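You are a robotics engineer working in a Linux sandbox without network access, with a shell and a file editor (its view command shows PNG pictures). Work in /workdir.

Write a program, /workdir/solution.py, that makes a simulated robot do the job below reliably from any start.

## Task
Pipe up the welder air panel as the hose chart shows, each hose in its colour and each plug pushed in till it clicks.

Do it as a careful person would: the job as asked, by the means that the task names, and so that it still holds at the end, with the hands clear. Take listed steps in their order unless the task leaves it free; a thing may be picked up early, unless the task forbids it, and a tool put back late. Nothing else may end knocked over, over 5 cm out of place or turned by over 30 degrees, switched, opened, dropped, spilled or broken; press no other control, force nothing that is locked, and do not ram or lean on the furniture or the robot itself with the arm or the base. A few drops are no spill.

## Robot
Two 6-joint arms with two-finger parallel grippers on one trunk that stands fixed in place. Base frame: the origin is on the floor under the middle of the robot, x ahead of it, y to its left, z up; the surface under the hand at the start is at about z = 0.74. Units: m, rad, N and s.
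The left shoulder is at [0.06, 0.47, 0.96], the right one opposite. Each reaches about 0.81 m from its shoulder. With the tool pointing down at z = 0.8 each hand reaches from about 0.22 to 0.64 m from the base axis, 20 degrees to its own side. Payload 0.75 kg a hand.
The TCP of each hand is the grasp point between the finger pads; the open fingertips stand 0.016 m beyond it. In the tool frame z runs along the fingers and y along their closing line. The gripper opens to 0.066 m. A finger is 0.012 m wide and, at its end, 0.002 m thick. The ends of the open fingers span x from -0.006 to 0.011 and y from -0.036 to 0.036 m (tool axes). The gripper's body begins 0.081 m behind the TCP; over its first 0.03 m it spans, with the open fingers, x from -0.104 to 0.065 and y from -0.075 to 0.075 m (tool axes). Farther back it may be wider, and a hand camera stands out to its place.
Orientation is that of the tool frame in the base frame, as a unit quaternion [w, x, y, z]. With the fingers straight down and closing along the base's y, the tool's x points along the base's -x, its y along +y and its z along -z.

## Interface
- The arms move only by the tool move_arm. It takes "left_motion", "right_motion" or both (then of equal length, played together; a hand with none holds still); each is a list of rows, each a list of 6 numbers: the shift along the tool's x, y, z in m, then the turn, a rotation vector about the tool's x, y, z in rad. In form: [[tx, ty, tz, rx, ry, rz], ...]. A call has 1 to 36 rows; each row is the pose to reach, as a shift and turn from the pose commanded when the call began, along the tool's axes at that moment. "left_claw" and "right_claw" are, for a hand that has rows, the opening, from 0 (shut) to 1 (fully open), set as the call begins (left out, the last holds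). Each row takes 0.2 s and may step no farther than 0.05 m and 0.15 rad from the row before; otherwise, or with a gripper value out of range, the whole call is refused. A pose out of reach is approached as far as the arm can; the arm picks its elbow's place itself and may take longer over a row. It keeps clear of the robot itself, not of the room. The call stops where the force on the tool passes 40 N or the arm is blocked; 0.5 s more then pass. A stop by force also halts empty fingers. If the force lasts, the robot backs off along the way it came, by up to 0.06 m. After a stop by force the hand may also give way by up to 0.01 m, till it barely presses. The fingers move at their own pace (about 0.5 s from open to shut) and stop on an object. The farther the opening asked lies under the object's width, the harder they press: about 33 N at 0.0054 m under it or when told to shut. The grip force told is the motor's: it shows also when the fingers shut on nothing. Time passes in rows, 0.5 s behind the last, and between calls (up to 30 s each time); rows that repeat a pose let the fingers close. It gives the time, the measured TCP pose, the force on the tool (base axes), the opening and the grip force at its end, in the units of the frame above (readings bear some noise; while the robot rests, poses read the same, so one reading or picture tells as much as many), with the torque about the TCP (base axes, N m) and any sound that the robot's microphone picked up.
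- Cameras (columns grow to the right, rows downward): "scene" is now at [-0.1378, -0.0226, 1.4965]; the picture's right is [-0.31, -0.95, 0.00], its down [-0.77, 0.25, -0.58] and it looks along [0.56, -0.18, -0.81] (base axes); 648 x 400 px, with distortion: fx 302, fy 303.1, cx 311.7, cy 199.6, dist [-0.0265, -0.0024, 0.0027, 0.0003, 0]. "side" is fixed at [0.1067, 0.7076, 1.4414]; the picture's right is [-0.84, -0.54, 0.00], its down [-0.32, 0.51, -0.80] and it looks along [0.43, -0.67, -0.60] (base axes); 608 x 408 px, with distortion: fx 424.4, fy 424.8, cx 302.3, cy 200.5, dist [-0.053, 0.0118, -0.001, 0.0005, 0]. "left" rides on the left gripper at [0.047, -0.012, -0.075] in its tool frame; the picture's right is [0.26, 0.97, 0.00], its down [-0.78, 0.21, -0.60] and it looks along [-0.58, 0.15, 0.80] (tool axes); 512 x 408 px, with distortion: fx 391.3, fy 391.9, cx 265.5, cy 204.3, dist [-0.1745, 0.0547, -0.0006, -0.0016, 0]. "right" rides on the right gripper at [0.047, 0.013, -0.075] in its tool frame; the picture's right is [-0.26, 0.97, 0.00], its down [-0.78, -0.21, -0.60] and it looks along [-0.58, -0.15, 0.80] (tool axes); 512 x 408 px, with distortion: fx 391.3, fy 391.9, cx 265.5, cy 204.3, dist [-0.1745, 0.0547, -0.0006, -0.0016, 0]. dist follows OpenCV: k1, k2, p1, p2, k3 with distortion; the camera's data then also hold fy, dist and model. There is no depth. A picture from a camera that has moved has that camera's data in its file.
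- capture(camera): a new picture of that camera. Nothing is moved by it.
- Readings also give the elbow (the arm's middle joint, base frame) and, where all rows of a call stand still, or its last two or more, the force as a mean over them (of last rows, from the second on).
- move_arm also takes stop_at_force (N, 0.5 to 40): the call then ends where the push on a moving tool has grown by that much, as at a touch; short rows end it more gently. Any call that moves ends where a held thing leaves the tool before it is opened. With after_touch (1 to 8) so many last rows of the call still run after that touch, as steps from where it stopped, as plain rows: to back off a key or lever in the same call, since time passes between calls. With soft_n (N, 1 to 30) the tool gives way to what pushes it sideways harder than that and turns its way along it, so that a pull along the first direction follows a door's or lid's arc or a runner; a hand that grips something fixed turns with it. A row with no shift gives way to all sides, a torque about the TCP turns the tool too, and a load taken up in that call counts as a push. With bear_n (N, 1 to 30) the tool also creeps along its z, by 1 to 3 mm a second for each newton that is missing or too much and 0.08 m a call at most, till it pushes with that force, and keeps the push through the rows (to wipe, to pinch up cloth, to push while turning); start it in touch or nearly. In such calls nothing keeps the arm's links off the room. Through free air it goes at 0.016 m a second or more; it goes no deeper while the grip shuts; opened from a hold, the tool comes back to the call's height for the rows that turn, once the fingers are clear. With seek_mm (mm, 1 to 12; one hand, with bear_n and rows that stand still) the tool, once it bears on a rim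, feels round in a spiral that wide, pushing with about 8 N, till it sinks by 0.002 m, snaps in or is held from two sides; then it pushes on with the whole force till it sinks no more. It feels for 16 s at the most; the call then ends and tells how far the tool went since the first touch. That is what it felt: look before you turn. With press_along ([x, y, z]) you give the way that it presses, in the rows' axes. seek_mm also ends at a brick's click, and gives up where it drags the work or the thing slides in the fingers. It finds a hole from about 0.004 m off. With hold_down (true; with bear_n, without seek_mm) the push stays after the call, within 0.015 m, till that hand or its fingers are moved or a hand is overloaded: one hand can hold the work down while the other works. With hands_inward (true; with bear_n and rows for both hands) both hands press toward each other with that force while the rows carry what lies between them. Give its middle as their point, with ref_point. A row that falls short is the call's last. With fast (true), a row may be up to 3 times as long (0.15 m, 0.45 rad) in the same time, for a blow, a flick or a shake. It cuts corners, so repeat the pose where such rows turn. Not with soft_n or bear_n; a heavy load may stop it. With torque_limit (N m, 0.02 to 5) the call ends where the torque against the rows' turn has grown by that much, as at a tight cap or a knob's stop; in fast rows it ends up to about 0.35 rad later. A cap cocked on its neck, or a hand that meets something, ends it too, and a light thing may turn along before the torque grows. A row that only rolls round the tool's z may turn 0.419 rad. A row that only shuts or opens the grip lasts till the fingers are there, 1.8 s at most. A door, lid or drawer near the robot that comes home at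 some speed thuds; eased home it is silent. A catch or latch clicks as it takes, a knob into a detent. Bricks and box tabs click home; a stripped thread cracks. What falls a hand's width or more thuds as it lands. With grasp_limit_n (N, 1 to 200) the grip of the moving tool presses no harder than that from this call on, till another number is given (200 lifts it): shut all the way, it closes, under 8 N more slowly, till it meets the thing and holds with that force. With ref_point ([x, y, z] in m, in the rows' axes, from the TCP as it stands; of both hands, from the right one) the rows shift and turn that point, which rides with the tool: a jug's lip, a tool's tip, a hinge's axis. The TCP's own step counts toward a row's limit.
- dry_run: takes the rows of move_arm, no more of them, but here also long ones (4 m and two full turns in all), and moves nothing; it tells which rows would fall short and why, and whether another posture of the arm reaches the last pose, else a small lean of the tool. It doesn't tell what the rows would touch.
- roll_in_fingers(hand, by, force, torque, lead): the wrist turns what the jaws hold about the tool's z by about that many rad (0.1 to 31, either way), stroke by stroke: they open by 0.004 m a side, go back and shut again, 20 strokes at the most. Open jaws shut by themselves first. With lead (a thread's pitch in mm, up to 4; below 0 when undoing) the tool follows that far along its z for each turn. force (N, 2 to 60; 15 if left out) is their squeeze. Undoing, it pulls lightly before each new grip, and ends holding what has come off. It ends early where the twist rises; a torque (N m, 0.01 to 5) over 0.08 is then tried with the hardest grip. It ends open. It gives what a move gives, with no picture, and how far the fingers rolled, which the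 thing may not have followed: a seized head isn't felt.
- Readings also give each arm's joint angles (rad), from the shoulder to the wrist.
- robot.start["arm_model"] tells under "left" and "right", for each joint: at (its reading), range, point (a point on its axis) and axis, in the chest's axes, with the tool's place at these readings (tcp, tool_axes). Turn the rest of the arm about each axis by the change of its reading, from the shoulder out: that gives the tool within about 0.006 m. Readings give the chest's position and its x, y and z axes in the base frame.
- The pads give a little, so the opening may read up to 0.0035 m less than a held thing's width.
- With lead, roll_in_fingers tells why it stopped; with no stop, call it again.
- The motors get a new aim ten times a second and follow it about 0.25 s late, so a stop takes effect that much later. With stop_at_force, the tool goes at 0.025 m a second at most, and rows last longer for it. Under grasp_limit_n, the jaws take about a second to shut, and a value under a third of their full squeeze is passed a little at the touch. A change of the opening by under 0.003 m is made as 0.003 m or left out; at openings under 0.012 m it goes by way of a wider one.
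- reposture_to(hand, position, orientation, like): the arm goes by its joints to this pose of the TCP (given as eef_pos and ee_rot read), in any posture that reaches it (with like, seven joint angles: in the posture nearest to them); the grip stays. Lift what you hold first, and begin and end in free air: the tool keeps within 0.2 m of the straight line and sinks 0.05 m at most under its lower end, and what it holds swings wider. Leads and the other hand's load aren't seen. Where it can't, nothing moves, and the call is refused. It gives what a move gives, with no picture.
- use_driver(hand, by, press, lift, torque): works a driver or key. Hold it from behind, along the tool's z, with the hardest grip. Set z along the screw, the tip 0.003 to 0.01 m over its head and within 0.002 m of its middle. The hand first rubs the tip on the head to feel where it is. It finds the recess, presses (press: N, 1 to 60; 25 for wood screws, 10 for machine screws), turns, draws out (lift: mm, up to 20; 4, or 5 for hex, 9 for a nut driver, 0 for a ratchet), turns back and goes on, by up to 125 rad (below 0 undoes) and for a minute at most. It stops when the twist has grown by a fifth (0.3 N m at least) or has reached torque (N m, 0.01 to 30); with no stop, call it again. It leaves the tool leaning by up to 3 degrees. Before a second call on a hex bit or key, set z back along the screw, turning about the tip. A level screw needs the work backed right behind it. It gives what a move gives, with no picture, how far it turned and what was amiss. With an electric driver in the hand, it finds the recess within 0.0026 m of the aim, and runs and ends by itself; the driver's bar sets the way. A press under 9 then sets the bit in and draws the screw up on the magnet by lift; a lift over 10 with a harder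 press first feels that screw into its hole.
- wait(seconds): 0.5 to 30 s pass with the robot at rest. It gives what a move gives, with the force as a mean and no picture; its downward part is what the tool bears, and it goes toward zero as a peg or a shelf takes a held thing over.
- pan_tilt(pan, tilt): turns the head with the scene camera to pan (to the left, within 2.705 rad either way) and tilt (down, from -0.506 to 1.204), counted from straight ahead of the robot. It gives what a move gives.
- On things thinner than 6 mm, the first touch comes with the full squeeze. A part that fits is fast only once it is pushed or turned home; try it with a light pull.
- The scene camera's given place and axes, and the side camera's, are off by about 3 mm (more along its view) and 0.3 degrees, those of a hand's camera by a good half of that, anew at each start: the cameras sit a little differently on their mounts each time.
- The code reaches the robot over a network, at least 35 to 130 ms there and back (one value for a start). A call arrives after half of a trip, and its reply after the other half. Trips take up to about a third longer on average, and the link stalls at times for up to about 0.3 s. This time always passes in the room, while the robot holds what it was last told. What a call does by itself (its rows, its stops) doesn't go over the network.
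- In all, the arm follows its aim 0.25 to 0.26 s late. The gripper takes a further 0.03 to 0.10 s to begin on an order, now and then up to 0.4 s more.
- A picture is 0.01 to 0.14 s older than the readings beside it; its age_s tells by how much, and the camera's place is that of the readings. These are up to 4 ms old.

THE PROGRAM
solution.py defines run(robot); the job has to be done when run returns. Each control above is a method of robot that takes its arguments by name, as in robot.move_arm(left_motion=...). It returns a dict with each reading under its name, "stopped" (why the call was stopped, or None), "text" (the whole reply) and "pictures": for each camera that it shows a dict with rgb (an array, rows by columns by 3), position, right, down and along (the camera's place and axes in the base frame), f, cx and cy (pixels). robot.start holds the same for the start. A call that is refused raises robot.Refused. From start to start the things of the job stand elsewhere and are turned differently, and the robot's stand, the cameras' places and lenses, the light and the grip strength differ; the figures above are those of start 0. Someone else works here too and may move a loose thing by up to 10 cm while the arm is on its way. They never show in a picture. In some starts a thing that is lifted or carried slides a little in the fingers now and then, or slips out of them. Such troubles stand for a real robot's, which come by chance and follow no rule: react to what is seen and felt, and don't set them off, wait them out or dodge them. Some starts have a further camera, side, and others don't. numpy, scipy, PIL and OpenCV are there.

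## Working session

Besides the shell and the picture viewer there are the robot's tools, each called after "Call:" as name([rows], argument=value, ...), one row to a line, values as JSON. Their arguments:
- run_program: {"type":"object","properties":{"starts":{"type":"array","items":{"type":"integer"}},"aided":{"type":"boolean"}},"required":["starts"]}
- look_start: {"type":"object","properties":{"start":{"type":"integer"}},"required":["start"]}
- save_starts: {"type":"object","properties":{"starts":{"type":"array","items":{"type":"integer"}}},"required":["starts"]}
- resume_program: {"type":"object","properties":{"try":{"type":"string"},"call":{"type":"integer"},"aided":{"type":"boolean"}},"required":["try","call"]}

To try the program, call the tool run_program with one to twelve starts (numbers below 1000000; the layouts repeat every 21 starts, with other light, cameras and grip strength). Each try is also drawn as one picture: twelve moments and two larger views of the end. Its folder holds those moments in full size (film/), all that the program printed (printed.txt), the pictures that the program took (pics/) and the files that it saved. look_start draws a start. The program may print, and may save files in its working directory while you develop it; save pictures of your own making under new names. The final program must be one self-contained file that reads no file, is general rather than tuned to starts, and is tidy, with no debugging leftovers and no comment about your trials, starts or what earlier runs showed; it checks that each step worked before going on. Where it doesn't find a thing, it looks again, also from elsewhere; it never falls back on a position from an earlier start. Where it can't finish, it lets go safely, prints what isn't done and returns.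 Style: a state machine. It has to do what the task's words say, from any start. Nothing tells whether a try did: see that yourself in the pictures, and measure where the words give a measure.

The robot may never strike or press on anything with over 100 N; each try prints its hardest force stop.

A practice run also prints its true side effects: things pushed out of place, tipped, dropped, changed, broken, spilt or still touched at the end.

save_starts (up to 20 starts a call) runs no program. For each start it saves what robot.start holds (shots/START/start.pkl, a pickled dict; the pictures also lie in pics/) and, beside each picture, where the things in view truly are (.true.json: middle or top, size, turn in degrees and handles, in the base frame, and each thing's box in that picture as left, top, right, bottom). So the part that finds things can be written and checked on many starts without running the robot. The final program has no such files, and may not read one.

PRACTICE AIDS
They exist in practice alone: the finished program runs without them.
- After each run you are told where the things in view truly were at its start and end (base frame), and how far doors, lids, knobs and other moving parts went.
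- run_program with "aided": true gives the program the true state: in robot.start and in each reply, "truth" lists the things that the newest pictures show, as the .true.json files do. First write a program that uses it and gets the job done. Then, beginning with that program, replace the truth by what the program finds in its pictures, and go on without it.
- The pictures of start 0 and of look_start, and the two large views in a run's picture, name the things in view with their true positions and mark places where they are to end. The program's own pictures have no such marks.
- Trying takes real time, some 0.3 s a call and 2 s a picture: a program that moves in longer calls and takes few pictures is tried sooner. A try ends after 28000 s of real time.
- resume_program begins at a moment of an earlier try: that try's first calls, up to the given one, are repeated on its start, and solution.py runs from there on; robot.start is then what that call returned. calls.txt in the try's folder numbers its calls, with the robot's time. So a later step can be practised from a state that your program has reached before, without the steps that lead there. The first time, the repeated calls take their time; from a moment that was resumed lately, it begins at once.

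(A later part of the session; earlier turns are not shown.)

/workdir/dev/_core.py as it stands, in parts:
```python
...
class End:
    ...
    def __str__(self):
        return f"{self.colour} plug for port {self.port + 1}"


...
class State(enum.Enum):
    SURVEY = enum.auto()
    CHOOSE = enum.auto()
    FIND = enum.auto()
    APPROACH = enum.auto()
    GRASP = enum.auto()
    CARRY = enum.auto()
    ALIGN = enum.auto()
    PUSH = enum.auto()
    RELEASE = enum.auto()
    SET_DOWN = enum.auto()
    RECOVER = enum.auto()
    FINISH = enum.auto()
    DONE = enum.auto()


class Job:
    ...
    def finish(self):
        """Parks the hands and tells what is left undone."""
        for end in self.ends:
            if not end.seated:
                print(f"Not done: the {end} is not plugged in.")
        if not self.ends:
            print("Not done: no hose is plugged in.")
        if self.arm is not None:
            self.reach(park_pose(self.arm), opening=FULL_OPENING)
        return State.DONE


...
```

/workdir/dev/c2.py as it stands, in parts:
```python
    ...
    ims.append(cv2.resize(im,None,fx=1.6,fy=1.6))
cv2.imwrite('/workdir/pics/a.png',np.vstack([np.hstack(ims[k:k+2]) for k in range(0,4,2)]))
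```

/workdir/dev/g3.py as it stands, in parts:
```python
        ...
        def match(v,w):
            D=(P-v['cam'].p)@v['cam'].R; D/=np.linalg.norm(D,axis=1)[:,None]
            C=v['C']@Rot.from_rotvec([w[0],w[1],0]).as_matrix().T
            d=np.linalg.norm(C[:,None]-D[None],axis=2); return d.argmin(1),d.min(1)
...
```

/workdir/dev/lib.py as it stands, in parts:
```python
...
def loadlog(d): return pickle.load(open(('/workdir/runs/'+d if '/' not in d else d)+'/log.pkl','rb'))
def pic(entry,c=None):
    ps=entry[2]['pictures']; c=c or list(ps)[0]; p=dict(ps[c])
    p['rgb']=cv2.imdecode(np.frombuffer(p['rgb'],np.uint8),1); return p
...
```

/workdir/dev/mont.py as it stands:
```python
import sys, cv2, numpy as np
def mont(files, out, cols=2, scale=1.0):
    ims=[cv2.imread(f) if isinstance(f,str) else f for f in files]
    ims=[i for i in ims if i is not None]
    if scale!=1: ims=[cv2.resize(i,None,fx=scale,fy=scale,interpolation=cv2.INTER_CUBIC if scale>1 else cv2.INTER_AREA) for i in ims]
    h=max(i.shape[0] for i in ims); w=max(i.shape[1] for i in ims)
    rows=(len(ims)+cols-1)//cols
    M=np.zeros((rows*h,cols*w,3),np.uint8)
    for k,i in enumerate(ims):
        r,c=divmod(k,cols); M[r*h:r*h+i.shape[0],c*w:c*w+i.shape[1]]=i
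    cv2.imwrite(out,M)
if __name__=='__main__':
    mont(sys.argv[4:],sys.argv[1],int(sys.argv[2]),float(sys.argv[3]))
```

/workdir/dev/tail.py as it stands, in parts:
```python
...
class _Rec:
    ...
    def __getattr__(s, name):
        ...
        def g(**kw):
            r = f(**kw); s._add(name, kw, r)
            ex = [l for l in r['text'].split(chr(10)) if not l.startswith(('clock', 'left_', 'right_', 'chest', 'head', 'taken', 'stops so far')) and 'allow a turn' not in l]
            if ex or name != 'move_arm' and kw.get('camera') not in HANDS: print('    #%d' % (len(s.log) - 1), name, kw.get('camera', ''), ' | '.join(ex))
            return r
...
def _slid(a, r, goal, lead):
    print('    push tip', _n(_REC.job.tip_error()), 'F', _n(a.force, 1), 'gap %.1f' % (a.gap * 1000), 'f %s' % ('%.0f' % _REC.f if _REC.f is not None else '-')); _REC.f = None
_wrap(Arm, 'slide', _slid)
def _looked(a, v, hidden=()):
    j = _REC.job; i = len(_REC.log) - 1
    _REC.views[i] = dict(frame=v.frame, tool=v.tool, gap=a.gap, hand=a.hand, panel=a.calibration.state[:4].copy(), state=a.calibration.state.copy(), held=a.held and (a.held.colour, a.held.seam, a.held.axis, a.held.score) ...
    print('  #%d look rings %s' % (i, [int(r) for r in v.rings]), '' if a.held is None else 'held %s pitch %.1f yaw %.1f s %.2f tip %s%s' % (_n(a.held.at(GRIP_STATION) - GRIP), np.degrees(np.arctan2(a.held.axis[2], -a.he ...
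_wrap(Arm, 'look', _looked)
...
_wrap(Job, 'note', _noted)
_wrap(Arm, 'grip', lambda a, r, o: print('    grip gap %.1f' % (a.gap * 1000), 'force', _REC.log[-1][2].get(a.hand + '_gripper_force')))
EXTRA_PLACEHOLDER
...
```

Call:
run_program(starts=[1,13,0,5,2,7])

```text
start 1: the program ran to its end; ended at 556 s after 526 calls; force stops 4, the hardest at 40 N; side effects: none; picture: runs/008_start1/film.png
truly, at the start (base frame, m): blue air hose middle [0.313, 0.268, 0.744]; blue hose plug middle [0.426, 0.26, 0.748], turned -106.0 degrees; blue hose plug middle [0.413, 0.214, 0.748], turned -106.0 degrees; red air hose middle [0.357, 0.376, 0.744]; red hose plug middle [0.463, 0.418, 0.748], turned -81.0 degrees; red hose plug middle [0.47, 0.371, 0.748], turned -81.0 degrees; yellow air hose middle [0.354, 0.138, 0.744]; yellow hose plug middle [0.464, 0.163, 0.748], turned -90.0 degrees; yellow hose plug middle [0.464, 0.115, 0.748], turned -90.0 degrees; black air hose middle [0.312, -0.058, 0.744]; black hose plug middle [0.419, -0.021, 0.748], turned -83.0 degrees; black hose plug middle [0.425, -0.068, 0.748], turned -83.0 degrees; green air hose middle [0.346, 0.037, 0.744]; green hose plug middle [0.453, 0.074, 0.748], turned -83.0 degrees; green hose plug middle [0.458, 0.027, 0.748], turned -83.0 degrees; yellow air hose middle [0.296, -0.276, 0.744]
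truly, at the end (base frame, m): blue air hose middle [0.45, 0.288, 0.776]; blue hose plug middle [0.539, 0.351, 0.79], turned -89.0 degrees; blue hose plug middle [0.539, 0.214, 0.79], turned -92.0 degrees; red air hose middle [0.357, 0.377, 0.744]; red hose plug middle [0.463, 0.418, 0.748], turned -81.0 degrees; red hose plug middle [0.471, 0.372, 0.748], turned -82.0 degrees; yellow air hose middle [0.353, 0.138, 0.744]; yellow hose plug middle [0.462, 0.153, 0.748], turned -96.0 degrees; yellow hose plug middle [0.465, 0.115, 0.748], turned -90.0 degrees; black air hose middle [0.429, 0.091, 0.774]; black hose plug middle [0.538, 0.117, 0.79], turned -90.0 degrees; black hose plug middle [0.539, 0.063, 0.79], turned -90.0 degrees; green air hose middle [0.346, 0.035, 0.744]; green hose plug middle [0.453, 0.074, 0.748], turned -84.0 degrees; green hose plug middle [0.458, 0.026, 0.748], turned -80.0 degrees; yellow air hose middle [0.503, -0.092, 0.766]
seated 9 setbacks 7 clock 556 real 2966

start 13: the program ran to its end; ended at 436 s after 383 calls; force stops 3, the hardest at 46 N; side effects: none; picture: runs/008_start13/film.png
truly, at the start (base frame, m): blue air hose middle [0.374, 0.169, 0.744]; blue hose plug middle [0.487, 0.175, 0.748], turned -99.0 degrees; blue hose plug middle [0.48, 0.128, 0.748], turned -99.0 degrees; red air hose middle [0.344, 0.274, 0.744]; red hose plug middle [0.452, 0.309, 0.748], turned -85.0 degrees; red hose plug middle [0.457, 0.261, 0.748], turned -85.0 degrees; yellow air hose middle [0.348, 0.043, 0.744]; yellow hose plug middle [0.457, 0.072, 0.748], turned -87.0 degrees; yellow hose plug middle [0.46, 0.025, 0.748], turned -87.0 degrees; black air hose middle [0.394, -0.144, 0.744]; black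 hose plug middle [0.507, -0.129, 0.748], turned -95.0 degrees; black hose plug middle [0.503, -0.177, 0.748], turned -95.0 degrees; green air hose middle [0.288, -0.055, 0.744]; green hose plug middle [0.394, -0.015, 0.748], turned -82.0 degrees; green hose plug middle [0.401, -0.063, 0.748], turned -82.0 degrees; yellow air hose middle [0.328, -0.372, 0.744]
truly, at the end (base frame, m): blue air hose middle [0.435, 0.18, 0.767]; blue hose plug middle [0.539, 0.251, 0.79], turned -89.0 degrees; blue hose plug middle [0.539, 0.113, 0.79], turned -91.0 degrees; red air hose middle [0.421, 0.209, 0.774]; red hose plug middle [0.539, 0.209, 0.79], turned -89.0 degrees; red hose plug middle [0.514, 0.192, 0.757], turned -128.0 degrees; yellow air hose middle [0.348, 0.043, 0.744]; yellow hose plug middle [0.457, 0.072, 0.748], turned -87.0 degrees; yellow hose plug middle [0.46, 0.025, 0.748], turned -87.0 degrees; black air hose middle [0.394, -0.144, 0.744]; black hose plug middle [0.507, -0.129, 0.748], turned -95.0 degrees; black hose plug middle [0.503, -0.177, 0.748], turned -95.0 degrees; green air hose middle [0.288, -0.055, 0.744]; green hose plug middle [0.394, -0.015, 0.748], turned -82.0 degrees; green hose plug middle [0.401, -0.063, 0.748], turned -82.0 degrees; yellow air hose middle [0.44, -0.217, 0.779]
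seated 7 setbacks 8 clock 436 real 1991

start 0: the program ran to its end; ended at 373 s after 338 calls; force stops 2, the hardest at 40 N; side effects: none; picture: runs/008_start0/film.png
truly, at the start (base frame, m): blue air hose middle [0.273, 0.181, 0.744]; blue hose plug middle [0.351, 0.263, 0.748], turned -56.0 degrees; blue hose plug middle [0.378, 0.223, 0.748], turned -56.0 degrees; red air hose middle [0.315, 0.291, 0.744]; red hose plug middle [0.413, 0.341, 0.748], turned -70.0 degrees; red hose plug middle [0.43, 0.296, 0.748], turned -70.0 degrees; yellow air hose middle [0.285, 0.08, 0.744]; yellow hose plug middle [0.363, 0.162, 0.748], turned -56.0 degrees; yellow hose plug middle [0.39, 0.123, 0.748], turned -56.0 degrees; black air hose middle [0.383, -0.053, 0.744]; black hose plug middle [0.493, -0.024, 0.748], turned -87.0 degrees; black hose plug middle [0.495, -0.072, 0.748], turned -87.0 degrees; green air hose middle [0.356, 0.123, 0.753]; green hose plug middle [0.462, 0.094, 0.748], turned -113.0 degrees; green hose plug middle [0.443, 0.051, 0.748], turned -113.0 degrees; yellow air hose middle [0.395, -0.258, 0.744]
truly, at the end (base frame, m): blue air hose middle [0.434, 0.283, 0.77]; blue hose plug middle [0.539, 0.351, 0.79], turned -90.0 degrees; blue hose plug middle [0.539, 0.213, 0.79], turned -91.0 degrees; red air hose middle [0.431, 0.291, 0.772]; red hose plug middle [0.539, 0.309, 0.79], turned -90.0 degrees; red hose plug middle [0.538, 0.255, 0.79], turned -90.0 degrees; yellow air hose middle [0.286, 0.08, 0.744]; yellow hose plug middle [0.364, 0.163, 0.748], turned -56.0 degrees; yellow hose plug middle [0.388, 0.126, 0.748], turned -53.0 degrees; black air hose middle [0.365, -0.069, 0.744]; black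 hose plug middle [0.474, -0.044, 0.748], turned -88.0 degrees; black hose plug middle [0.477, -0.075, 0.748], turned -82.0 degrees; green air hose middle [0.342, -0.05, 0.747]; green hose plug middle [0.442, -0.013, 0.75], turned -80.0 degrees; green hose plug middle [0.458, -0.061, 0.748], turned -82.0 degrees; yellow air hose middle [0.397, -0.247, 0.744]
seated 8 setbacks 3 clock 373 real 1902

start 5: the program ran to its end; ended at 364 s after 306 calls; force stops 2, the hardest at 40 N; side effects: none; picture: runs/008_start5/film.png
truly, at the start (base frame, m): blue air hose middle [0.304, 0.158, 0.744]; blue hose plug middle [0.415, 0.183, 0.748], turned -90.0 degrees; blue hose plug middle [0.415, 0.135, 0.748], turned -90.0 degrees; red air hose middle [0.314, 0.238, 0.744]; red hose plug middle [0.422, 0.275, 0.748], turned -84.0 degrees; red hose plug middle [0.427, 0.227, 0.748], turned -84.0 degrees; yellow air hose middle [0.287, 0.011, 0.744]; yellow hose plug middle [0.388, 0.061, 0.748], turned -76.0 degrees; yellow hose plug middle [0.399, 0.014, 0.748], turned -76.0 degrees; black air hose middle [0.318, -0.149, 0.744]; black hose plug middle [0.43, -0.134, 0.748], turned -95.0 degrees; black hose plug middle [0.426, -0.181, 0.748], turned -95.0 degrees; green air hose middle [0.398, -0.092, 0.744]; green hose plug middle [0.509, -0.067, 0.748], turned -89.0 degrees; green hose plug middle [0.509, -0.115, 0.748], turned -89.0 degrees; yellow air hose middle [0.381, -0.385, 0.748]
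truly, at the end (base frame, m): blue air hose middle [0.435, 0.183, 0.769]; blue hose plug middle [0.539, 0.251, 0.79], turned -91.0 degrees; blue hose plug middle [0.539, 0.113, 0.79], turned -90.0 degrees; red air hose middle [0.435, 0.196, 0.759]; red hose plug middle [0.538, 0.209, 0.791], turned -91.0 degrees; red hose plug middle [0.523, 0.258, 0.748], turned -44.0 degrees; yellow air hose middle [0.436, -0.004, 0.766]; yellow hose plug middle [0.539, 0.071, 0.79], turned -89.0 degrees; yellow hose plug middle [0.538, -0.079, 0.79], turned -91.0 degrees; black air hose middle [0.456, 0.037, 0.782]; black hose plug middle [0.538, 0.017, 0.79], turned -89.0 degrees; black hose plug middle [0.539, -0.037, 0.79], turned -91.0 degrees; green air hose middle [0.397, -0.094, 0.744]; green hose plug middle [0.507, -0.067, 0.748], turned -88.0 degrees; green hose plug middle [0.508, -0.115, 0.748], turned -88.0 degrees; yellow air hose middle [0.381, -0.385, 0.748]
seated 7 setbacks 8 clock 364 real 1602

start 2: the program ran to its end; ended at 606 s after 581 calls; force stops 5, the hardest at 40 N; side effects: none; picture: runs/008_start2/film.png
truly, at the start (base frame, m): blue air hose middle [0.383, 0.117, 0.744]; blue hose plug middle [0.49, 0.154, 0.748], turned -81.0 degrees; blue hose plug middle [0.497, 0.106, 0.748], turned -81.0 degrees; red air hose middle [0.369, 0.217, 0.744]; red hose plug middle [0.473, 0.261, 0.748], turned -79.0 degrees; red hose plug middle [0.482, 0.214, 0.748], turned -79.0 degrees; yellow air hose middle [0.317, 0.027, 0.744]; yellow hose plug middle [0.415, 0.084, 0.748], turned -72.0 degrees; yellow hose plug middle [0.429, 0.038, 0.748], turned -72.0 degrees; black air hose middle [0.292, -0.138, 0.746]; black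 hose plug middle [0.405, -0.128, 0.748], turned -95.0 degrees; black hose plug middle [0.401, -0.17, 0.748], turned -95.0 degrees; green air hose middle [0.401, -0.112, 0.744]; green hose plug middle [0.512, -0.089, 0.748], turned -90.0 degrees; green hose plug middle [0.511, -0.137, 0.748], turned -90.0 degrees; yellow air hose middle [0.316, -0.346, 0.744]
truly, at the end (base frame, m): blue air hose middle [0.434, 0.184, 0.771]; blue hose plug middle [0.539, 0.251, 0.79], turned -90.0 degrees; blue hose plug middle [0.539, 0.113, 0.79], turned -91.0 degrees; red air hose middle [0.43, 0.181, 0.773]; red hose plug middle [0.539, 0.209, 0.79], turned -90.0 degrees; red hose plug middle [0.539, 0.155, 0.79], turned -90.0 degrees; yellow air hose middle [0.437, -0.005, 0.767]; yellow hose plug middle [0.539, 0.071, 0.79], turned -89.0 degrees; yellow hose plug middle [0.539, -0.079, 0.79], turned -90.0 degrees; black air hose middle [0.433, 0.006, 0.775]; black hose plug middle [0.358, -0.076, 0.751], turned 136.0 degrees; black hose plug middle [0.536, -0.037, 0.789], turned -91.0 degrees; green air hose middle [0.403, -0.114, 0.744]; green hose plug middle [0.514, -0.104, 0.748], turned -97.0 degrees; green hose plug middle [0.512, -0.137, 0.748], turned -90.0 degrees; yellow air hose middle [0.319, -0.346, 0.744]
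seated 8 setbacks 11 clock 606 real 2831

start 7: the program ran to its end; ended at 488 s after 446 calls; force stops 4, the hardest at 40 N; side effects: none; picture: runs/008_start7/film.png
truly, at the start (base frame, m): blue air hose middle [0.273, 0.274, 0.744]; blue hose plug middle [0.373, 0.327, 0.748], turned -74.0 degrees; blue hose plug middle [0.386, 0.281, 0.748], turned -74.0 degrees; red air hose middle [0.382, 0.425, 0.744]; red hose plug middle [0.493, 0.401, 0.748], turned -114.0 degrees; red hose plug middle [0.473, 0.357, 0.748], turned -114.0 degrees; yellow air hose middle [0.401, 0.172, 0.744]; yellow hose plug middle [0.512, 0.197, 0.748], turned -90.0 degrees; yellow hose plug middle [0.512, 0.149, 0.748], turned -90.0 degrees; black air hose middle [0.363, -0.006, 0.744]; black hose plug middle [0.474, 0.016, 0.748], turned -91.0 degrees; black hose plug middle [0.473, -0.032, 0.748], turned -91.0 degrees; green air hose middle [0.315, 0.095, 0.744]; green hose plug middle [0.423, 0.128, 0.748], turned -85.0 degrees; green hose plug middle [0.427, 0.08, 0.748], turned -85.0 degrees; yellow air hose middle [0.333, -0.206, 0.744]
truly, at the end (base frame, m): blue air hose middle [0.433, 0.332, 0.775]; blue hose plug middle [0.538, 0.401, 0.79], turned -90.0 degrees; blue hose plug middle [0.539, 0.263, 0.79], turned -91.0 degrees; red air hose middle [0.382, 0.424, 0.744]; red hose plug middle [0.494, 0.401, 0.748], turned -115.0 degrees; red hose plug middle [0.473, 0.359, 0.748], turned -110.0 degrees; yellow air hose middle [0.437, 0.147, 0.767]; yellow hose plug middle [0.539, 0.221, 0.79], turned -89.0 degrees; yellow hose plug middle [0.539, 0.071, 0.79], turned -90.0 degrees; black air hose middle [0.417, 0.126, 0.776];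 black hose plug middle [0.401, 0.012, 0.749], turned -175.0 degrees; black hose plug middle [0.539, 0.113, 0.79], turned -90.0 degrees; green air hose middle [0.387, 0.016, 0.744]; green hose plug middle [0.494, 0.052, 0.748], turned -83.0 degrees; green hose plug middle [0.499, 0.017, 0.748], turned -78.0 degrees; yellow air hose middle [0.333, -0.204, 0.744]
seated 7 setbacks 11 clock 487 real 2327
```

```bash
cd /workdir; cat > dev/tr.py <<'E'
import sys,re
# compact trace: tr.py RUN [from_t to_t] ; env V=1 for push details
import os
V=int(os.environ.get('V',0))
run=sys.argv[1]; lo,hi=(float(sys.argv[2]),float(sys.argv[3])) if len(sys.argv)>3 else (0,1e9)
t=0; out=['']; push=[]; last=''; heard=''
def flush():
    global push,heard
    if not push: return
    if V: out.append('   '+' '.join('%s(%s,%s)f%s/%d'%p for p in push)+heard)
    else:
        g=[p for p in push if p[3]=='-']; q=[p for p in push if p[3]!='-']
        if q: out[-1]+=' {%s,%s>%s f%s/%d%s}'%(*(g[-1][1:3] if g else '??'),q[-1][0],q[-1][3],max(p[4] for p in q),heard)
    push=[]; heard=''
for l in open('/workdir/runs/%s/trace.txt'%run):
    l=l.rstrip(); m=re.search(r' t=(\d+) #',l)
    if m: t=int(m.group(1))
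    if not lo<=t<=hi: continue
    s=l.strip()
    if s.startswith('push tip'):
        m=re.match(r'push tip \[(\S+) (\S+) (\S+)\] F \[(\S+) .* f (\S+)',s); push.append((m.group(1),m.group(2),m.group(3),m.group(5),-float(m.group(4)))); continue
    if 'move_arm' in s and push: heard+=(' '+s.split('heard:')[1].split('|')[0].strip()[:12] if 'heard' in s else '')+(' STOP' if 'stopped' in s else ''); continue
    if s.startswith(('RELEASE','ALIGN','RECOVER','PULL')) or re.match(r'[a-z_]+, ',s): flush()
    if s.startswith('GRASP'): out.append(s[6:170].replace('tilt ','').replace('roll ','r').replace('skew ','k').replace('open ','o').replace('cost ','c'))
    elif s.startswith(('SET_DOWN','Traceback','File','INSPECT','Not done: no','NOTE')): out.append(' '+s[:140])
    elif re.match(r'[a-z_]+, ',s): out.append(' !t=%d #%s '%(t,last)+s[:120].replace('plug for port ','#'))
    elif s.startswith('grip gap') and 'force 0.' not in s: out[-1]+=' g'+s.split()[2]
    elif s.startswith('#') and 'look' in s:
        last=s.split()[0][1:]
        if 'held' in s and V: out.append('   '+s.replace('look rings ','')[:150])
    elif s.startswith('*') and V: out.append('   '+s[:130])
    elif 'move_arm' in s: out[-1]+=' <'+s.replace('move_arm','')[:90]+'>'
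print('\n'.join(out))
E
python dev/tr.py 008_start1; python dev/tr.py 008_start0
```

```text
blue3 t=25 #20 l b1 0.35 r0.16 k0.0 o27 c1.9 at [-136 215 6]/-17/1 s0.93 land [-32 273 8]/-0/0 s0.00 g14.9 {-0.3,-0.3>16.3 f15/27 snap}
blue0 t=62 #56 l b1 0.65 r0.16 k0.4 o37 c12.2 at [-26 155 7]/-43/1 s0.90 g14.6 {-0.4,0.6>16.4 f21/29 snap}
black5 t=99 #88 l b1 0.55 r-0.08 k0.0 o27 c0.4 at [-131 -21 6]/7/2 s0.73 land [-32 57 8]/-1/0 s0.00 g15.0 {-1.4,0.6>15.9 f24/27 snap}
black6 t=142 #127 l b1 0.45 r-0.08 k0.0 o27 c0.8 at [-201 20 7]/-77/6 s0.63 g14.9 {-1.9,0.2>16.7 f27/30 snap}
yellow11 t=182 #161 r b-1 0.85 r0.00 k0.0 o27 c2.5 at [-141 -274 7]/13/0 s0.79 land [-32 -87 8]/-1/0 s0.00 g14.4 {0.4,0.7>16.8 f21/30 snap}
yellow9 t=225 #195 r b1 0.55 r-0.16 k0.0 o27 c4.8 at [-190 -207 9]/-138/-2 s0.94 g14.9 {-0.3,-0.7>16.8 f24/32 snap STOP}
red15 t=261 #226 r b1 0.55 r0.00 k0.0 o27 c1.8 at [-113 -242 7]/-17/0 s0.92 land [-32 -291 8]/-1/0 s0.00 g14.4 {0.7,0.2>17.7 f24/31 snap}
red12 t=296 #258 r b-1 0.85 r-0.08 k-0.2 o32 c5.2 at [-27 -265 8]/20/-0 s0.84 g14.6 {-0.7,-0.1>18.0 f15/26 snap}
blue14 t=330 #290 r b-1 0.85 r0.00 k0.0 o27 c2.7 at [-46 -435 7]/-6/0 s0.70 land [-32 -249 8]/-1/0 s0.00 g14.5 {0.6,-1.0>-3.5 f6/26} {0.5,-2.4>-3.4 f6/27} {1.6,0.5>8.0 f18/38 STOP} {0.2,-0.6>8.5 f24/37 STOP} {0.4,-0.5>19.4 f27/35 snap}
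blue13 t=419 #380 r b1 0.85 r-0.08 k-0.2 o32 c8.6 at [-26 -303 8]/-23/1 s0.81 g14.5 {-1.1,-1.4>31.3 f9/15} {1.1,-4.0>31.8 f0/22} {0.3,1.4>31.2 f9/14} {-0.5,-1.4>29.5 f3/26 STOP} {-0.4,-3.5>30.4 f3/14} {-1.4,0.3>13.2 f33/48}
 !t=514 #482 push, blue #14: the plug did not click
 SET_DOWN blue13 t=526 #500
 !t=536 #506 approach, blue #14: the plug cannot be taken where it lies
 !t=540 #510 approach, blue #14: the plug cannot be taken where it lies
 !t=543 #514 approach, blue #14: the plug cannot be taken where it lies
 !t=547 #518 approach, blue #14: the plug cannot be taken where it lies
 !t=551 #522 approach, blue #14: the plug cannot be taken where it lies

blue13 t=27 #21 r b1 0.55 r-0.08 k0.0 o27 c0.6 at [-119 -347 8]/-15/0 s0.88 land [-33 -315 8]/0/0 s0.00 g14.9 {0.5,0.3>16.7 f24/32 snap}
blue14 t=62 #52 r b1 0.65 r0.00 k0.0 o27 c1.1 at [-50 -345 8]/-23/0 s0.86 g14.4 {-1.0,-0.1>14.9 f12/26 snap}
red12 t=91 #79 r b1 0.45 r0.00 k0.0 o27 c0.2 at [-124 -187 7]/-12/0 s0.92 land [-32 -153 8]/1/0 s0.00 g14.4 {-0.0,-0.4>17.3 f33/34 snap STOP}
red15 t=128 #114 r b1 0.45 r-0.08 k0.0 o27 c1.8 at [-81 -97 7]/42/1 s0.93 g14.6 {0.2,0.4>16.7 f24/35 snap}
blue3 t=164 #145 l b1 0.55 r0.00 k0.0 o27 c0.2 at [-171 226 6]/34/2 s0.92 land [-32 261 8]/1/0 s0.00 g14.6 {0.0,0.5>13.2 f18/33 STOP} {0.0,-0.2>15.7 f27/31 snap}
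 !t=212 #193 approach, blue #1: the plug cannot be taken where it lies
blue0 t=220 #199 l b1 0.65 r0.00 k0.0 o27 c2.0 at [-47 335 6]/30/1 s0.89 g14.9 {-0.1,0.0>17.5 f21/35 snap}
red2 t=252 #229 l b1 0.55 r0.00 k0.0 o27 c0.4 at [-110 315 7]/28/1 s0.92 land [-32 303 8]/1/0 s0.00 g14.6 {0.6,0.0>16.2 f21/30 snap}
red1 t=287 #260 l b1 0.75 r0.08 k0.0 o27 c5.3 at [-27 335 8]/20/1 s0.85 g14.6 {-1.2,0.5>15.7 f18/26 snap}
green8 t=320 #291 l b1 0.75 r0.08 k0.0 o27 c2.8 at [-90 92 8]/-15/-0 s0.80 land [-32 -105 8]/1/0 s0.00 g14.9 {-3.2,0.4>-0.0 f6/19} {0.1,0.6>11.9 f33/33}
 !t=362 #313 align, green #9: the hand did not arrive
 SET_DOWN green8 t=364 #333
 !t=364 #313 recover, green #9: the hand did not arrive
```

```bash
cd /workdir; for s in 13 5 2 7; do python dev/tr.py 008_start$s | uniq -f2 | cut -c1-230; done
```

```text
blue3 t=24 #20 l b1 0.55 r0.08 k0.0 o27 c0.3 at [-69 228 7]/-9/1 s0.91 land [-32 273 8]/-0/0 s0.00 g14.9 {-0.8,-0.9>16.9 f27/31 snap}
blue0 t=61 #54 l b1 0.65 r0.00 k0.0 o27 c0.6 at [-57 322 6]/35/1 s0.90 g14.9 {-0.3,0.2>18.5 f27/31 snap}
yellow9 t=107 #95 r b-1 0.85 r0.00 k0.0 o27 c2.6 at [-111 -260 9]/18/-0 s0.72 land [-32 9 8]/-0/0 s0.00 g14.6 {1.1,0.2>13.6 f18/26 snap}
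yellow11 t=148 #128 r b1 0.45 r-0.08 k0.0 o27 c1.5 at [-159 -106 8]/-109/1 s0.92 g14.6 {0.1,0.7>16.8 f24/31 snap}
red1 t=185 #160 l b1 0.65 r0.08 k0.0 o27 c1.1 at [-95 410 5]/4/2 s0.91 land [-32 249 8]/-0/0 s0.00 <#164   stopped in row 2 (left hand): the force on the tool passed its limit at 46 N (the r>
 !t=185 #160 grasp, red #2: the move was stopped: stopped in row 2 (left hand): the force on the tool passed its limit a
blue14 t=202 #172 r b1 0.25 r0.08 k0.0 o27 c2.2 at [-90 -375 7]/31/1 s0.92 land [-32 -237 8]/-0/0 s0.00 g14.6 {0.3,0.8>16.4 f30/34 snap}
blue13 t=241 #209 r b-1 0.85 r0.00 k0.0 o27 c6.2 at [-32 -231 8]/20/-0 s0.75 g14.6 {-0.4,-0.1>19.6 f21/33 snap}
red1 t=277 #242 l b1 0.65 r0.08 k0.0 o27 c1.0 at [-95 409 6]/4/1 s0.91 land [-32 249 8]/-0/0 s0.00 g14.9 {-0.4,0.5>16.5 f24/29 snap}
red2 t=314 #275 l b1 0.55 r-0.16 k0.0 o27 c6.5 at [-52 394 6]/43/1 s0.91 g14.4 {0.1,0.4>15.7 f33/34} {1.1,0.5>16.6 f33/35} <#328   stopped in row 3 (left hand): the force on the tool passed its limit at 40 N (the r>
 !t=361 #308 align, red #3: the move was stopped: stopped in row 3 (left hand): the force on the tool passed its limit a
 SET_DOWN red2 t=362 #328 <#329   stopped in row 5 (left hand): the held thing left the tool; the commanded pose is n>
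red2 t=373 #336 l b1 0.65 r0.00 k0.0 o27 c0.2 at [-9 256 45]/-0/3 s0.93 g14.9 <#340   stopped in row 4 (left hand): the held thing left the tool; the commanded pose is n>
 !t=377 #336 carry, red #3: the move was stopped: stopped in row 4 (left hand): the held thing left the tool; the comman
red2 t=388 #347 l b1 0.65 r0.24 k0.0 o27 c0.4 at [-14 256 47]/-2/-1 s0.95 g14.9 <#353   stopped in row 4 (left hand): the held thing left the tool; the commanded pose is n>
 !t=394 #347 carry, red #3: the move was stopped: stopped in row 4 (left hand): the held thing left the tool; the comman
red2 t=404 #360 l b1 0.45 r0.00 k0.0 o27 c0.2 at [-18 256 48]/-2/-2 s0.92 g14.6 <#365   stopped in row 3 (left hand): the force on the tool passed its limit at 40 N (the r>
 !t=409 #360 carry, red #3: the move was stopped: stopped in row 3 (left hand): the force on the tool passed its limit a
 SET_DOWN red2 t=410 #365
 !t=419 #373 approach, red #3: the plug is not where it was

blue3 t=24 #20 l b1 0.55 r0.00 k0.0 o27 c0.1 at [-134 236 7]/1/0 s0.89 land [-34 274 8]/1/0 s0.00 g14.6 {-0.7,0.5>17.3 f21/28 snap}
blue0 t=58 #51 l b1 0.55 r0.00 k0.0 o27 c0.4 at [-149 323 6]/69/2 s0.94 g14.4 {1.1,0.0>18.4 f21/31 snap}
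yellow7 t=97 #83 r b1 0.55 r0.00 k0.0 o27 c0.0 at [-150 113 7]/15/1 s0.94 land [-32 94 8]/0/0 s0.00 g14.6 {0.2,-0.0>14.9 f24/31 snap}
yellow4 t=137 #116 l b1 0.45 r-0.16 k0.0 o27 c1.5 at [-120 189 7]/63/1 s0.92 g14.6 {0.1,-1.0>16.9 f24/32 snap}
black6 t=174 #147 r b1 0.65 r0.00 k0.0 o27 c0.4 at [-122 -81 7]/-2/6 s0.53 land [-32 123 8]/0/0 s0.00 g14.6 {1.6,0.5>17.4 f21/27 snap}
 !t=221 #193 approach, black #6: the plug is not where it was
black5 t=242 #199 l b1 0.65 r0.16 k0.0 o27 c1.6 at [-215 5 12]/-124/-1 s0.65 g14.6 {0.7,0.0>16.9 f21/30 snap}
red1 t=278 #229 l b1 0.65 r0.00 k0.0 o21 c4.4 at [-130 379 8]/10/-6 s0.70 land [-32 249 8]/1/0 s0.00 g14.2 {-0.7,-0.4>19.0 f27/33 snap}
red2 t=313 #262 l b1 0.85 r-0.08 k-0.2 o32 c18.2 at [-23 337 7]/37/-1 s0.80 g17.5
 !t=313 #262 grasp, red #3: the fingers closed to 17.5 mm, which is not the sleeve alone
red2 t=329 #273 l b1 0.85 r0.08 k-0.2 o32 c17.9 at [-22 334 7]/40/-0 s0.78 g15.1 <#276   stopped in row 4 (left hand): the force on the tool passed its limit at 40 N (the r>
 !t=332 #273 carry, red #3: the move was stopped: stopped in row 4 (left hand): the force on the tool passed its limit a
 SET_DOWN red2 t=334 #276 <#277   stopped in row 5 (left hand): the force on the tool passed its limit at 40 N (the r>
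 !t=343 #284 approach, red #3: the plug cannot be taken where it lies

blue3 t=23 #20 l b1 0.55 r0.00 k0.0 o27 c0.0 at [-52 207 6]/8/2 s0.93 land [-31 249 8]/-0/0 s0.00 g14.5 {-1.0,-0.2>17.3 f27/34 snap}
blue0 t=57 #53 l b1 0.75 r0.00 k0.0 o27 c1.3 at [-36 294 7]/23/-0 s0.93 g14.4 {-0.5,-0.8>15.5 f18/25 snap}
yellow7 t=90 #82 r b1 0.55 r0.00 k0.0 o27 c0.0 at [-120 138 7]/18/1 s0.95 land [-32 105 8]/-0/0 s0.00 g14.4 {0.0,0.8>16.4 f33/35 STOP} <#111   stopped in row 3 (right hand): the force on the tool passed its limit at 40 N (the >
 !t=118 #91 align, yellow #8: the move was stopped: stopped in row 3 (right hand): the force on the tool passed its lim
 SET_DOWN yellow7 t=119 #111 <#112   stopped in row 10 (right hand): the held thing left the tool; the commanded pose is>
red2 t=135 #120 l b1 0.55 r0.00 k0.0 o27 c0.0 at [-67 315 7]/11/1 s0.93 land [-32 315 8]/0/0 s0.00 g14.5 {-0.8,0.4>17.7 f27/36 snap}
red1 t=168 #152 l b1 0.75 r0.16 k0.0 o27 c5.0 at [-28 335 8]/14/0 s0.85 g14.5 {-0.2,0.2>15.8 f24/31 snap}
yellow4 t=201 #185 l b1 0.65 r-0.08 k0.0 o27 c1.3 at [-46 76 7]/-5/0 s0.82 land [-32 99 8]/0/0 s0.00 g8.5
 !t=201 #185 grasp, yellow #5: the fingers closed to 8.5 mm, which is not the sleeve alone
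yellow4 t=215 #196 l b1 0.75 r0.00 k-0.2 o32 c2.6 at [-27 71 8]/-9/1 s0.81 land [-32 99 8]/0/0 s0.00 g14.5 {0.4,-1.1>17.4 f30/36 snap}
yellow7 t=256 #231 r b1 0.45 r0.16 k0.0 o27 c2.1 at [-75 45 7]/-42/0 s0.94 g14.5 {0.9,0.4>16.8 f27/35 snap STOP}
red12 t=290 #266 r b1 0.25 r-0.08 k0.0 o27 c2.6 at [-142 -175 8]/12/-0 s0.94 land [-32 -153 8]/0/0 s0.00 g14.5 {1.4,-0.7>13.7 f33/37} {-2.3,-3.2>0.5 f6/20} {0.0,1.2>14.2 f33/35} {0.9,0.5>13.8 f33/37 STOP} {1.3,-0.1>13.5 f30/36 STO
 !t=385 #374 push, red #13: the plug did not click
 SET_DOWN red12 t=389 #382
black6 t=401 #390 r b1 0.55 r0.00 k0.0 o27 c0.4 at [-160 -96 12]/-21/-6 s0.57 land [-32 135 8]/0/0 s0.00 g0.0
 !t=401 #390 grasp, black #7: the fingers closed to 0.0 mm, which is not the sleeve alone
 !t=411 #400 approach, black #7: the plug is not where it was
black6 t=422 #406 r b1 0.45 r0.00 k0.0 o27 c1.1 at [-150 -95 12]/-12/0 s0.57 land [-32 123 8]/0/0 s0.00 g14.4 {0.4,-0.1>34.9 f30/34 STOP}
 !t=448 #414 align, black #7: the plug has slipped from the fingers
 !t=471 #470 find, black #7: the plug was not found
red12 t=525 #507 r b1 0.85 r0.08 k0.0 o27 c4.4 at [-57 -172 9]/41/-8 s0.78 land [-32 -153 8]/0/0 s0.00 g14.4 {0.2,0.8>17.4 f21/35 snap}
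red15 t=562 #538 r b-1 0.85 r-0.16 k-0.2 o32 c7.9 at [-30 -105 8]/25/-0 s0.80 g14.5 {-0.1,-0.5>15.7 f18/26 snap}
 !t=585 #577 find, black #7: the plug was not found

red12 t=28 #21 r b1 0.55 r0.00 k0.0 o27 c0.0 at [-142 -122 6]/1/1 s0.92 land [-34 -286 8]/0/0 s0.00 g14.6 {0.4,0.8>15.6 f24/29 snap}
red15 t=62 #52 r b1 0.85 r-0.16 k-0.2 o32 c19.9 at [-25 -189 9]/29/-8 s0.72 <#53   stopped in row 5 (right hand): the force on the tool passed its limit at 40 N (the r>
 !t=62 #52 grasp, red #16: the move was stopped: stopped in row 5 (right hand): the force on the tool passed its limit
 !t=72 #60 approach, red #16: the plug is not where it was
red15 t=85 #66 r b1 0.75 r-0.16 k-0.4 o31 c14.4 at [-24 -160 8]/42/0 s0.92 g14.9 {0.4,0.3>15.6 f24/33 snap}
green8 t=124 #99 l b1 0.65 r0.00 k0.0 o27 c0.7 at [-123 78 6]/5/2 s0.89 land [-32 -105 8]/1/0 s0.00 g14.6 {2.1,-1.8>-0.2 f6/18} {-1.1,0.4>13.6 f30/36 STOP} {1.5,-0.1>9.9 f33/32} {0.6,-2.3>-0.8 f6/15} {-0.7,1.3>15.0 f30/33 STOP} {-
 !t=216 #195 push, green #9: the plug did not click
 SET_DOWN green8 t=227 #211
yellow7 t=241 #219 l b1 0.55 r0.00 k0.0 o27 c0.0 at [-30 100 8]/5/-0 s0.87 land [-32 81 8]/1/0 s0.00 g14.6 {0.2,0.1>18.4 f27/33 snap}
yellow4 t=276 #251 l b1 0.65 r0.00 k0.0 o27 c0.4 at [-56 124 8]/34/1 s0.88 g14.3 {1.0,-0.8>16.7 f15/25 snap}
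blue3 t=310 #281 l b1 0.45 r0.08 k0.0 o27 c0.7 at [-161 231 7]/16/2 s0.94 land [-32 261 8]/1/0 s0.00 g14.6 {-0.9,0.2>16.4 f24/31 snap}
 !t=342 #315 approach, blue #1: the plug is not where it was
blue0 t=358 #321 l b1 0.25 r0.00 k0.0 o27 c1.9 at [-196 328 7]/83/2 s0.92 g14.6 {-0.2,-0.1>16.2 f27/32 snap}
black6 t=392 #351 l b1 0.65 r-0.08 k0.0 o27 c2.1 at [-76 -82 8]/1/-1 s0.62 land [-32 123 8]/1/0 s0.00 g14.6 {-1.1,0.3>17.3 f21/31 snap}
 !t=424 #380 approach, black #6: the plug cannot be taken where it lies
 !t=442 #412 find, black #6: the plug was not found
 !t=462 #420 approach, black #6: the plug cannot be taken where it lies
 !t=465 #436 find, black #6: the plug was not found
 !t=483 #442 approach, black #6: the plug cannot be taken where it lies
```

```bash
cd /workdir; V=1 python dev/tr.py 008_start13 314 375 | cut -c1-520; V=1 python dev/tr.py 008_start7 124 175 | cut -c1-520; grep -n "t=361" -B3 -A6 runs/008_start13/trace.txt | cut -c1-200
```

```text
red2 t=314 #275 l b1 0.55 r-0.16 k0.0 o27 c6.5 at [-52 394 6]/43/1 s0.91 g14.4
   #282 [4] held [-8.2 1.3 7.4] pitch -4.2 yaw -0.5 s 0.68 tip [-8.8 -2.6 7.5]
   #286 [2] held [-7.0 0.9 5.1] pitch 1.0 yaw 0.6 s 0.76 tip [-12.0 -1.9 -1.2]
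   -12.0(-2.9,1.2)f-/6 -10.0(-1.4,1.1)f-/7 -7.0(-1.0,0.8)f-/7 -3.0(-0.8,0.2)f-/8 -0.4(0.1,0.4)f-/7 2.0(0.8,0.2)f0/7 4.1(0.3,-0.6)f0/8 5.9(0.8,-0.2)f0/10 7.2(0.7,-0.8)f3/14 8.5(0.7,-1.5)f6/19 9.2(0.4,-1.7)f9/17 10.6(0.4,-1.6)f12/21 10.9(0.4,-1.8)f15/26 10.9(0.5,-1.9)f18/27 11.0(0.9,-2.0)f21/29 11.9(1.0,-1.9)f24/28 13.5(0.6,-2.6)f27/34 14.3(0.5,-2.6)f30/33 15.7(0.7,-2.8)f33/32
   #308 [2] held [-5.4 0.8 4.8] pitch 3.2 yaw -1.2 s 0.80 tip [-10.3 -5.4 0.1]
   -13.1(-1.1,0.7)f-/6 -9.2(-3.9,2.7)f-/6 -6.5(0.5,0.3)f-/6 -3.0(-1.0,0.8)f-/7 -1.1(1.1,0.5)f-/5 1.8(-1.1,-0.1)f0/6 2.8(-1.4,-0.7)f0/13 5.7(-0.5,-0.6)f3/9 7.5(-0.7,-0.7)f3/16 9.0(-0.9,-0.7)f6/14 11.6(-0.7,-0.7)f9/15 12.3(-0.6,-1.0)f9/22 12.4(-0.8,-1.3)f12/24 13.5(-0.7,-1.7)f15/27 13.6(-0.9,-1.8)f18/27 13.9(-1.2,-1.9)f21/29 13.9(-1.0,-1.9)f24/32 14.3(-1.1,-2.0)f27/35 15.0(-0.9,-1.5)f30/33 16.6(-0.9,-1.2)f33/35 <#328   stopped in row 3 (left hand): the force on the tool passed its limit at 40 N (the r>
 !t=361 #308 align, red #3: the move was stopped: stopped in row 3 (left hand): the force on the tool passed its limit a
 SET_DOWN red2 t=362 #328 <#329   stopped in row 5 (left hand): the held thing left the tool; the commanded pose is n>
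   *2 red [-10 256 45]/-0/3 s0.93
red2 t=373 #336 l b1 0.65 r0.00 k0.0 o27 c0.2 at [-9 256 45]/-0/3 s0.93 g14.9

green8 t=124 #99 l b1 0.65 r0.00 k0.0 o27 c0.7 at [-123 78 6]/5/2 s0.89 land [-32 -105 8]/1/0 s0.00 g14.6
   #106 [8, 10] held [7.0 -1.7 -0.7] pitch 1.6 yaw 0.6 s 0.80 tip [-30.9 -4.6 -0.2]
   #110 [8, 9, 10] held [7.4 -1.8 -1.5] pitch 1.8 yaw 0.6 s 0.71 tip [-10.1 -1.1 1.2]
   -13.8(-4.1,2.3)f-/7 -9.7(-0.9,1.5)f-/8 -6.5(-2.8,0.9)f-/8 -3.6(-0.1,0.7)f-/4 -1.7(2.1,-1.8)f-/8 -0.1(-1.9,-1.8)f0/12 -0.4(-3.4,-1.8)f3/15 -0.2(-3.4,-1.9)f6/18
   #121 [8, 9, 10] held [6.8 -1.7 -0.2] pitch 0.2 yaw 0.6 s 0.77 tip [-7.3 -0.1 0.4]
   -12.6(-3.7,1.2)f-/8 -9.1(-0.7,0.8)f-/7 -6.1(-2.2,1.6)f-/7 -2.9(1.3,-0.3)f-/9 -0.8(-1.1,0.4)f-/8 2.0(1.8,-0.3)f0/8 4.1(0.7,0.5)f0/12 4.9(0.3,0.0)f0/10 5.5(0.3,-0.2)f3/11 6.3(0.0,-0.3)f6/17 8.5(0.3,-0.4)f9/16 10.3(0.3,-0.2)f9/20 10.6(0.4,-0.3)f12/21 11.6(0.3,-0.4)f15/20 12.6(0.4,-0.4)f18/30 12.8(0.1,-0.4)f21/32 13.0(-0.0,-0.4)f24/31 13.9(0.1,-0.1)f27/36 13.6(-0.5,0.1)f30/4 STOP
   #143 [8, 9, 10] held [6.1 -1.9 1.4] pitch 5.5 yaw -1.8 s 0.85 tip [-6.8 -4.7 1.3]
475-    push tip [15.0 -0.9 -1.5] F [-33.2 6.6 3.3] gap 14.6 f 30
476-    push tip [16.6 -0.9 -1.2] F [-35.4 7.8 -0.8] gap 14.6 f 33
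477-    move l [521 155 803] err [0.5 0.1 -0.0] F [2 -5 1] gap 14.4 q [0.71 0.68 1.54 -0.66 0.58 1.23]
478:ALIGN red2 t=361 #327 roll 0.00
479-    #328 move_arm  stopped in row 3 (left hand): the force on the tool passed its limit at 40 N (the readings are from after the stop); the commanded pose is now the measured one
480-    move l [486 151 807] err [29.5 4.5 -1.0] F [-12 8 2] gap 14.4 q [0.72 0.66 1.59 -0.72 0.55 1.31]
481-align, red plug for port 3: the move was stopped: stopped in row 3 (left hand): the force on the tool passed its limit at 40 N (the readings are from after the stop); the commanded pose is now the
482-RECOVER red2 t=362 #328 
483-SET_DOWN red2 t=362 #328 
484-    #329 move_arm  stopped in row 5 (left hand): the held thing left the tool; the commanded pose is now the measured one
```

```bash
cd /workdir/dev; cat > cr.py <<'E'
from lib import *
# usage: cr.py cols run:idx ...   crops around the fingertips
ims=[]
for a in sys.argv[2:]:
    run,i=a.split(':'); L=loadlog(run); im=pic(L[int(i)])['rgb'][...,::-1]
    im=(np.clip(im/255*1.25,0,1)**0.8*255).astype(np.uint8); cv2.putText(im,a,(5,22),0,0.6,(0,255,255),2); ims.append(cv2.resize(im,(512,408)))
c=int(sys.argv[1])
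while len(ims)%c: ims.append(ims[0]*0)
cv2.imwrite('/workdir/pics/a.png',np.vstack([np.hstack(ims[k:k+c]) for k in range(0,len(ims),c)]))
E
grep -n "look" ../runs/008_start13/trace.txt | awk '{print $2}' | tr '\n' ' ' | cut -c200-; python cr.py 3 008_start13:308 008_start13:334 008_start13:336 008_start13:347 008_start5:262 008_start7:52
```

```text
34 #336 #345 #347 #358 #360 #371 #373 #377 #379 
```

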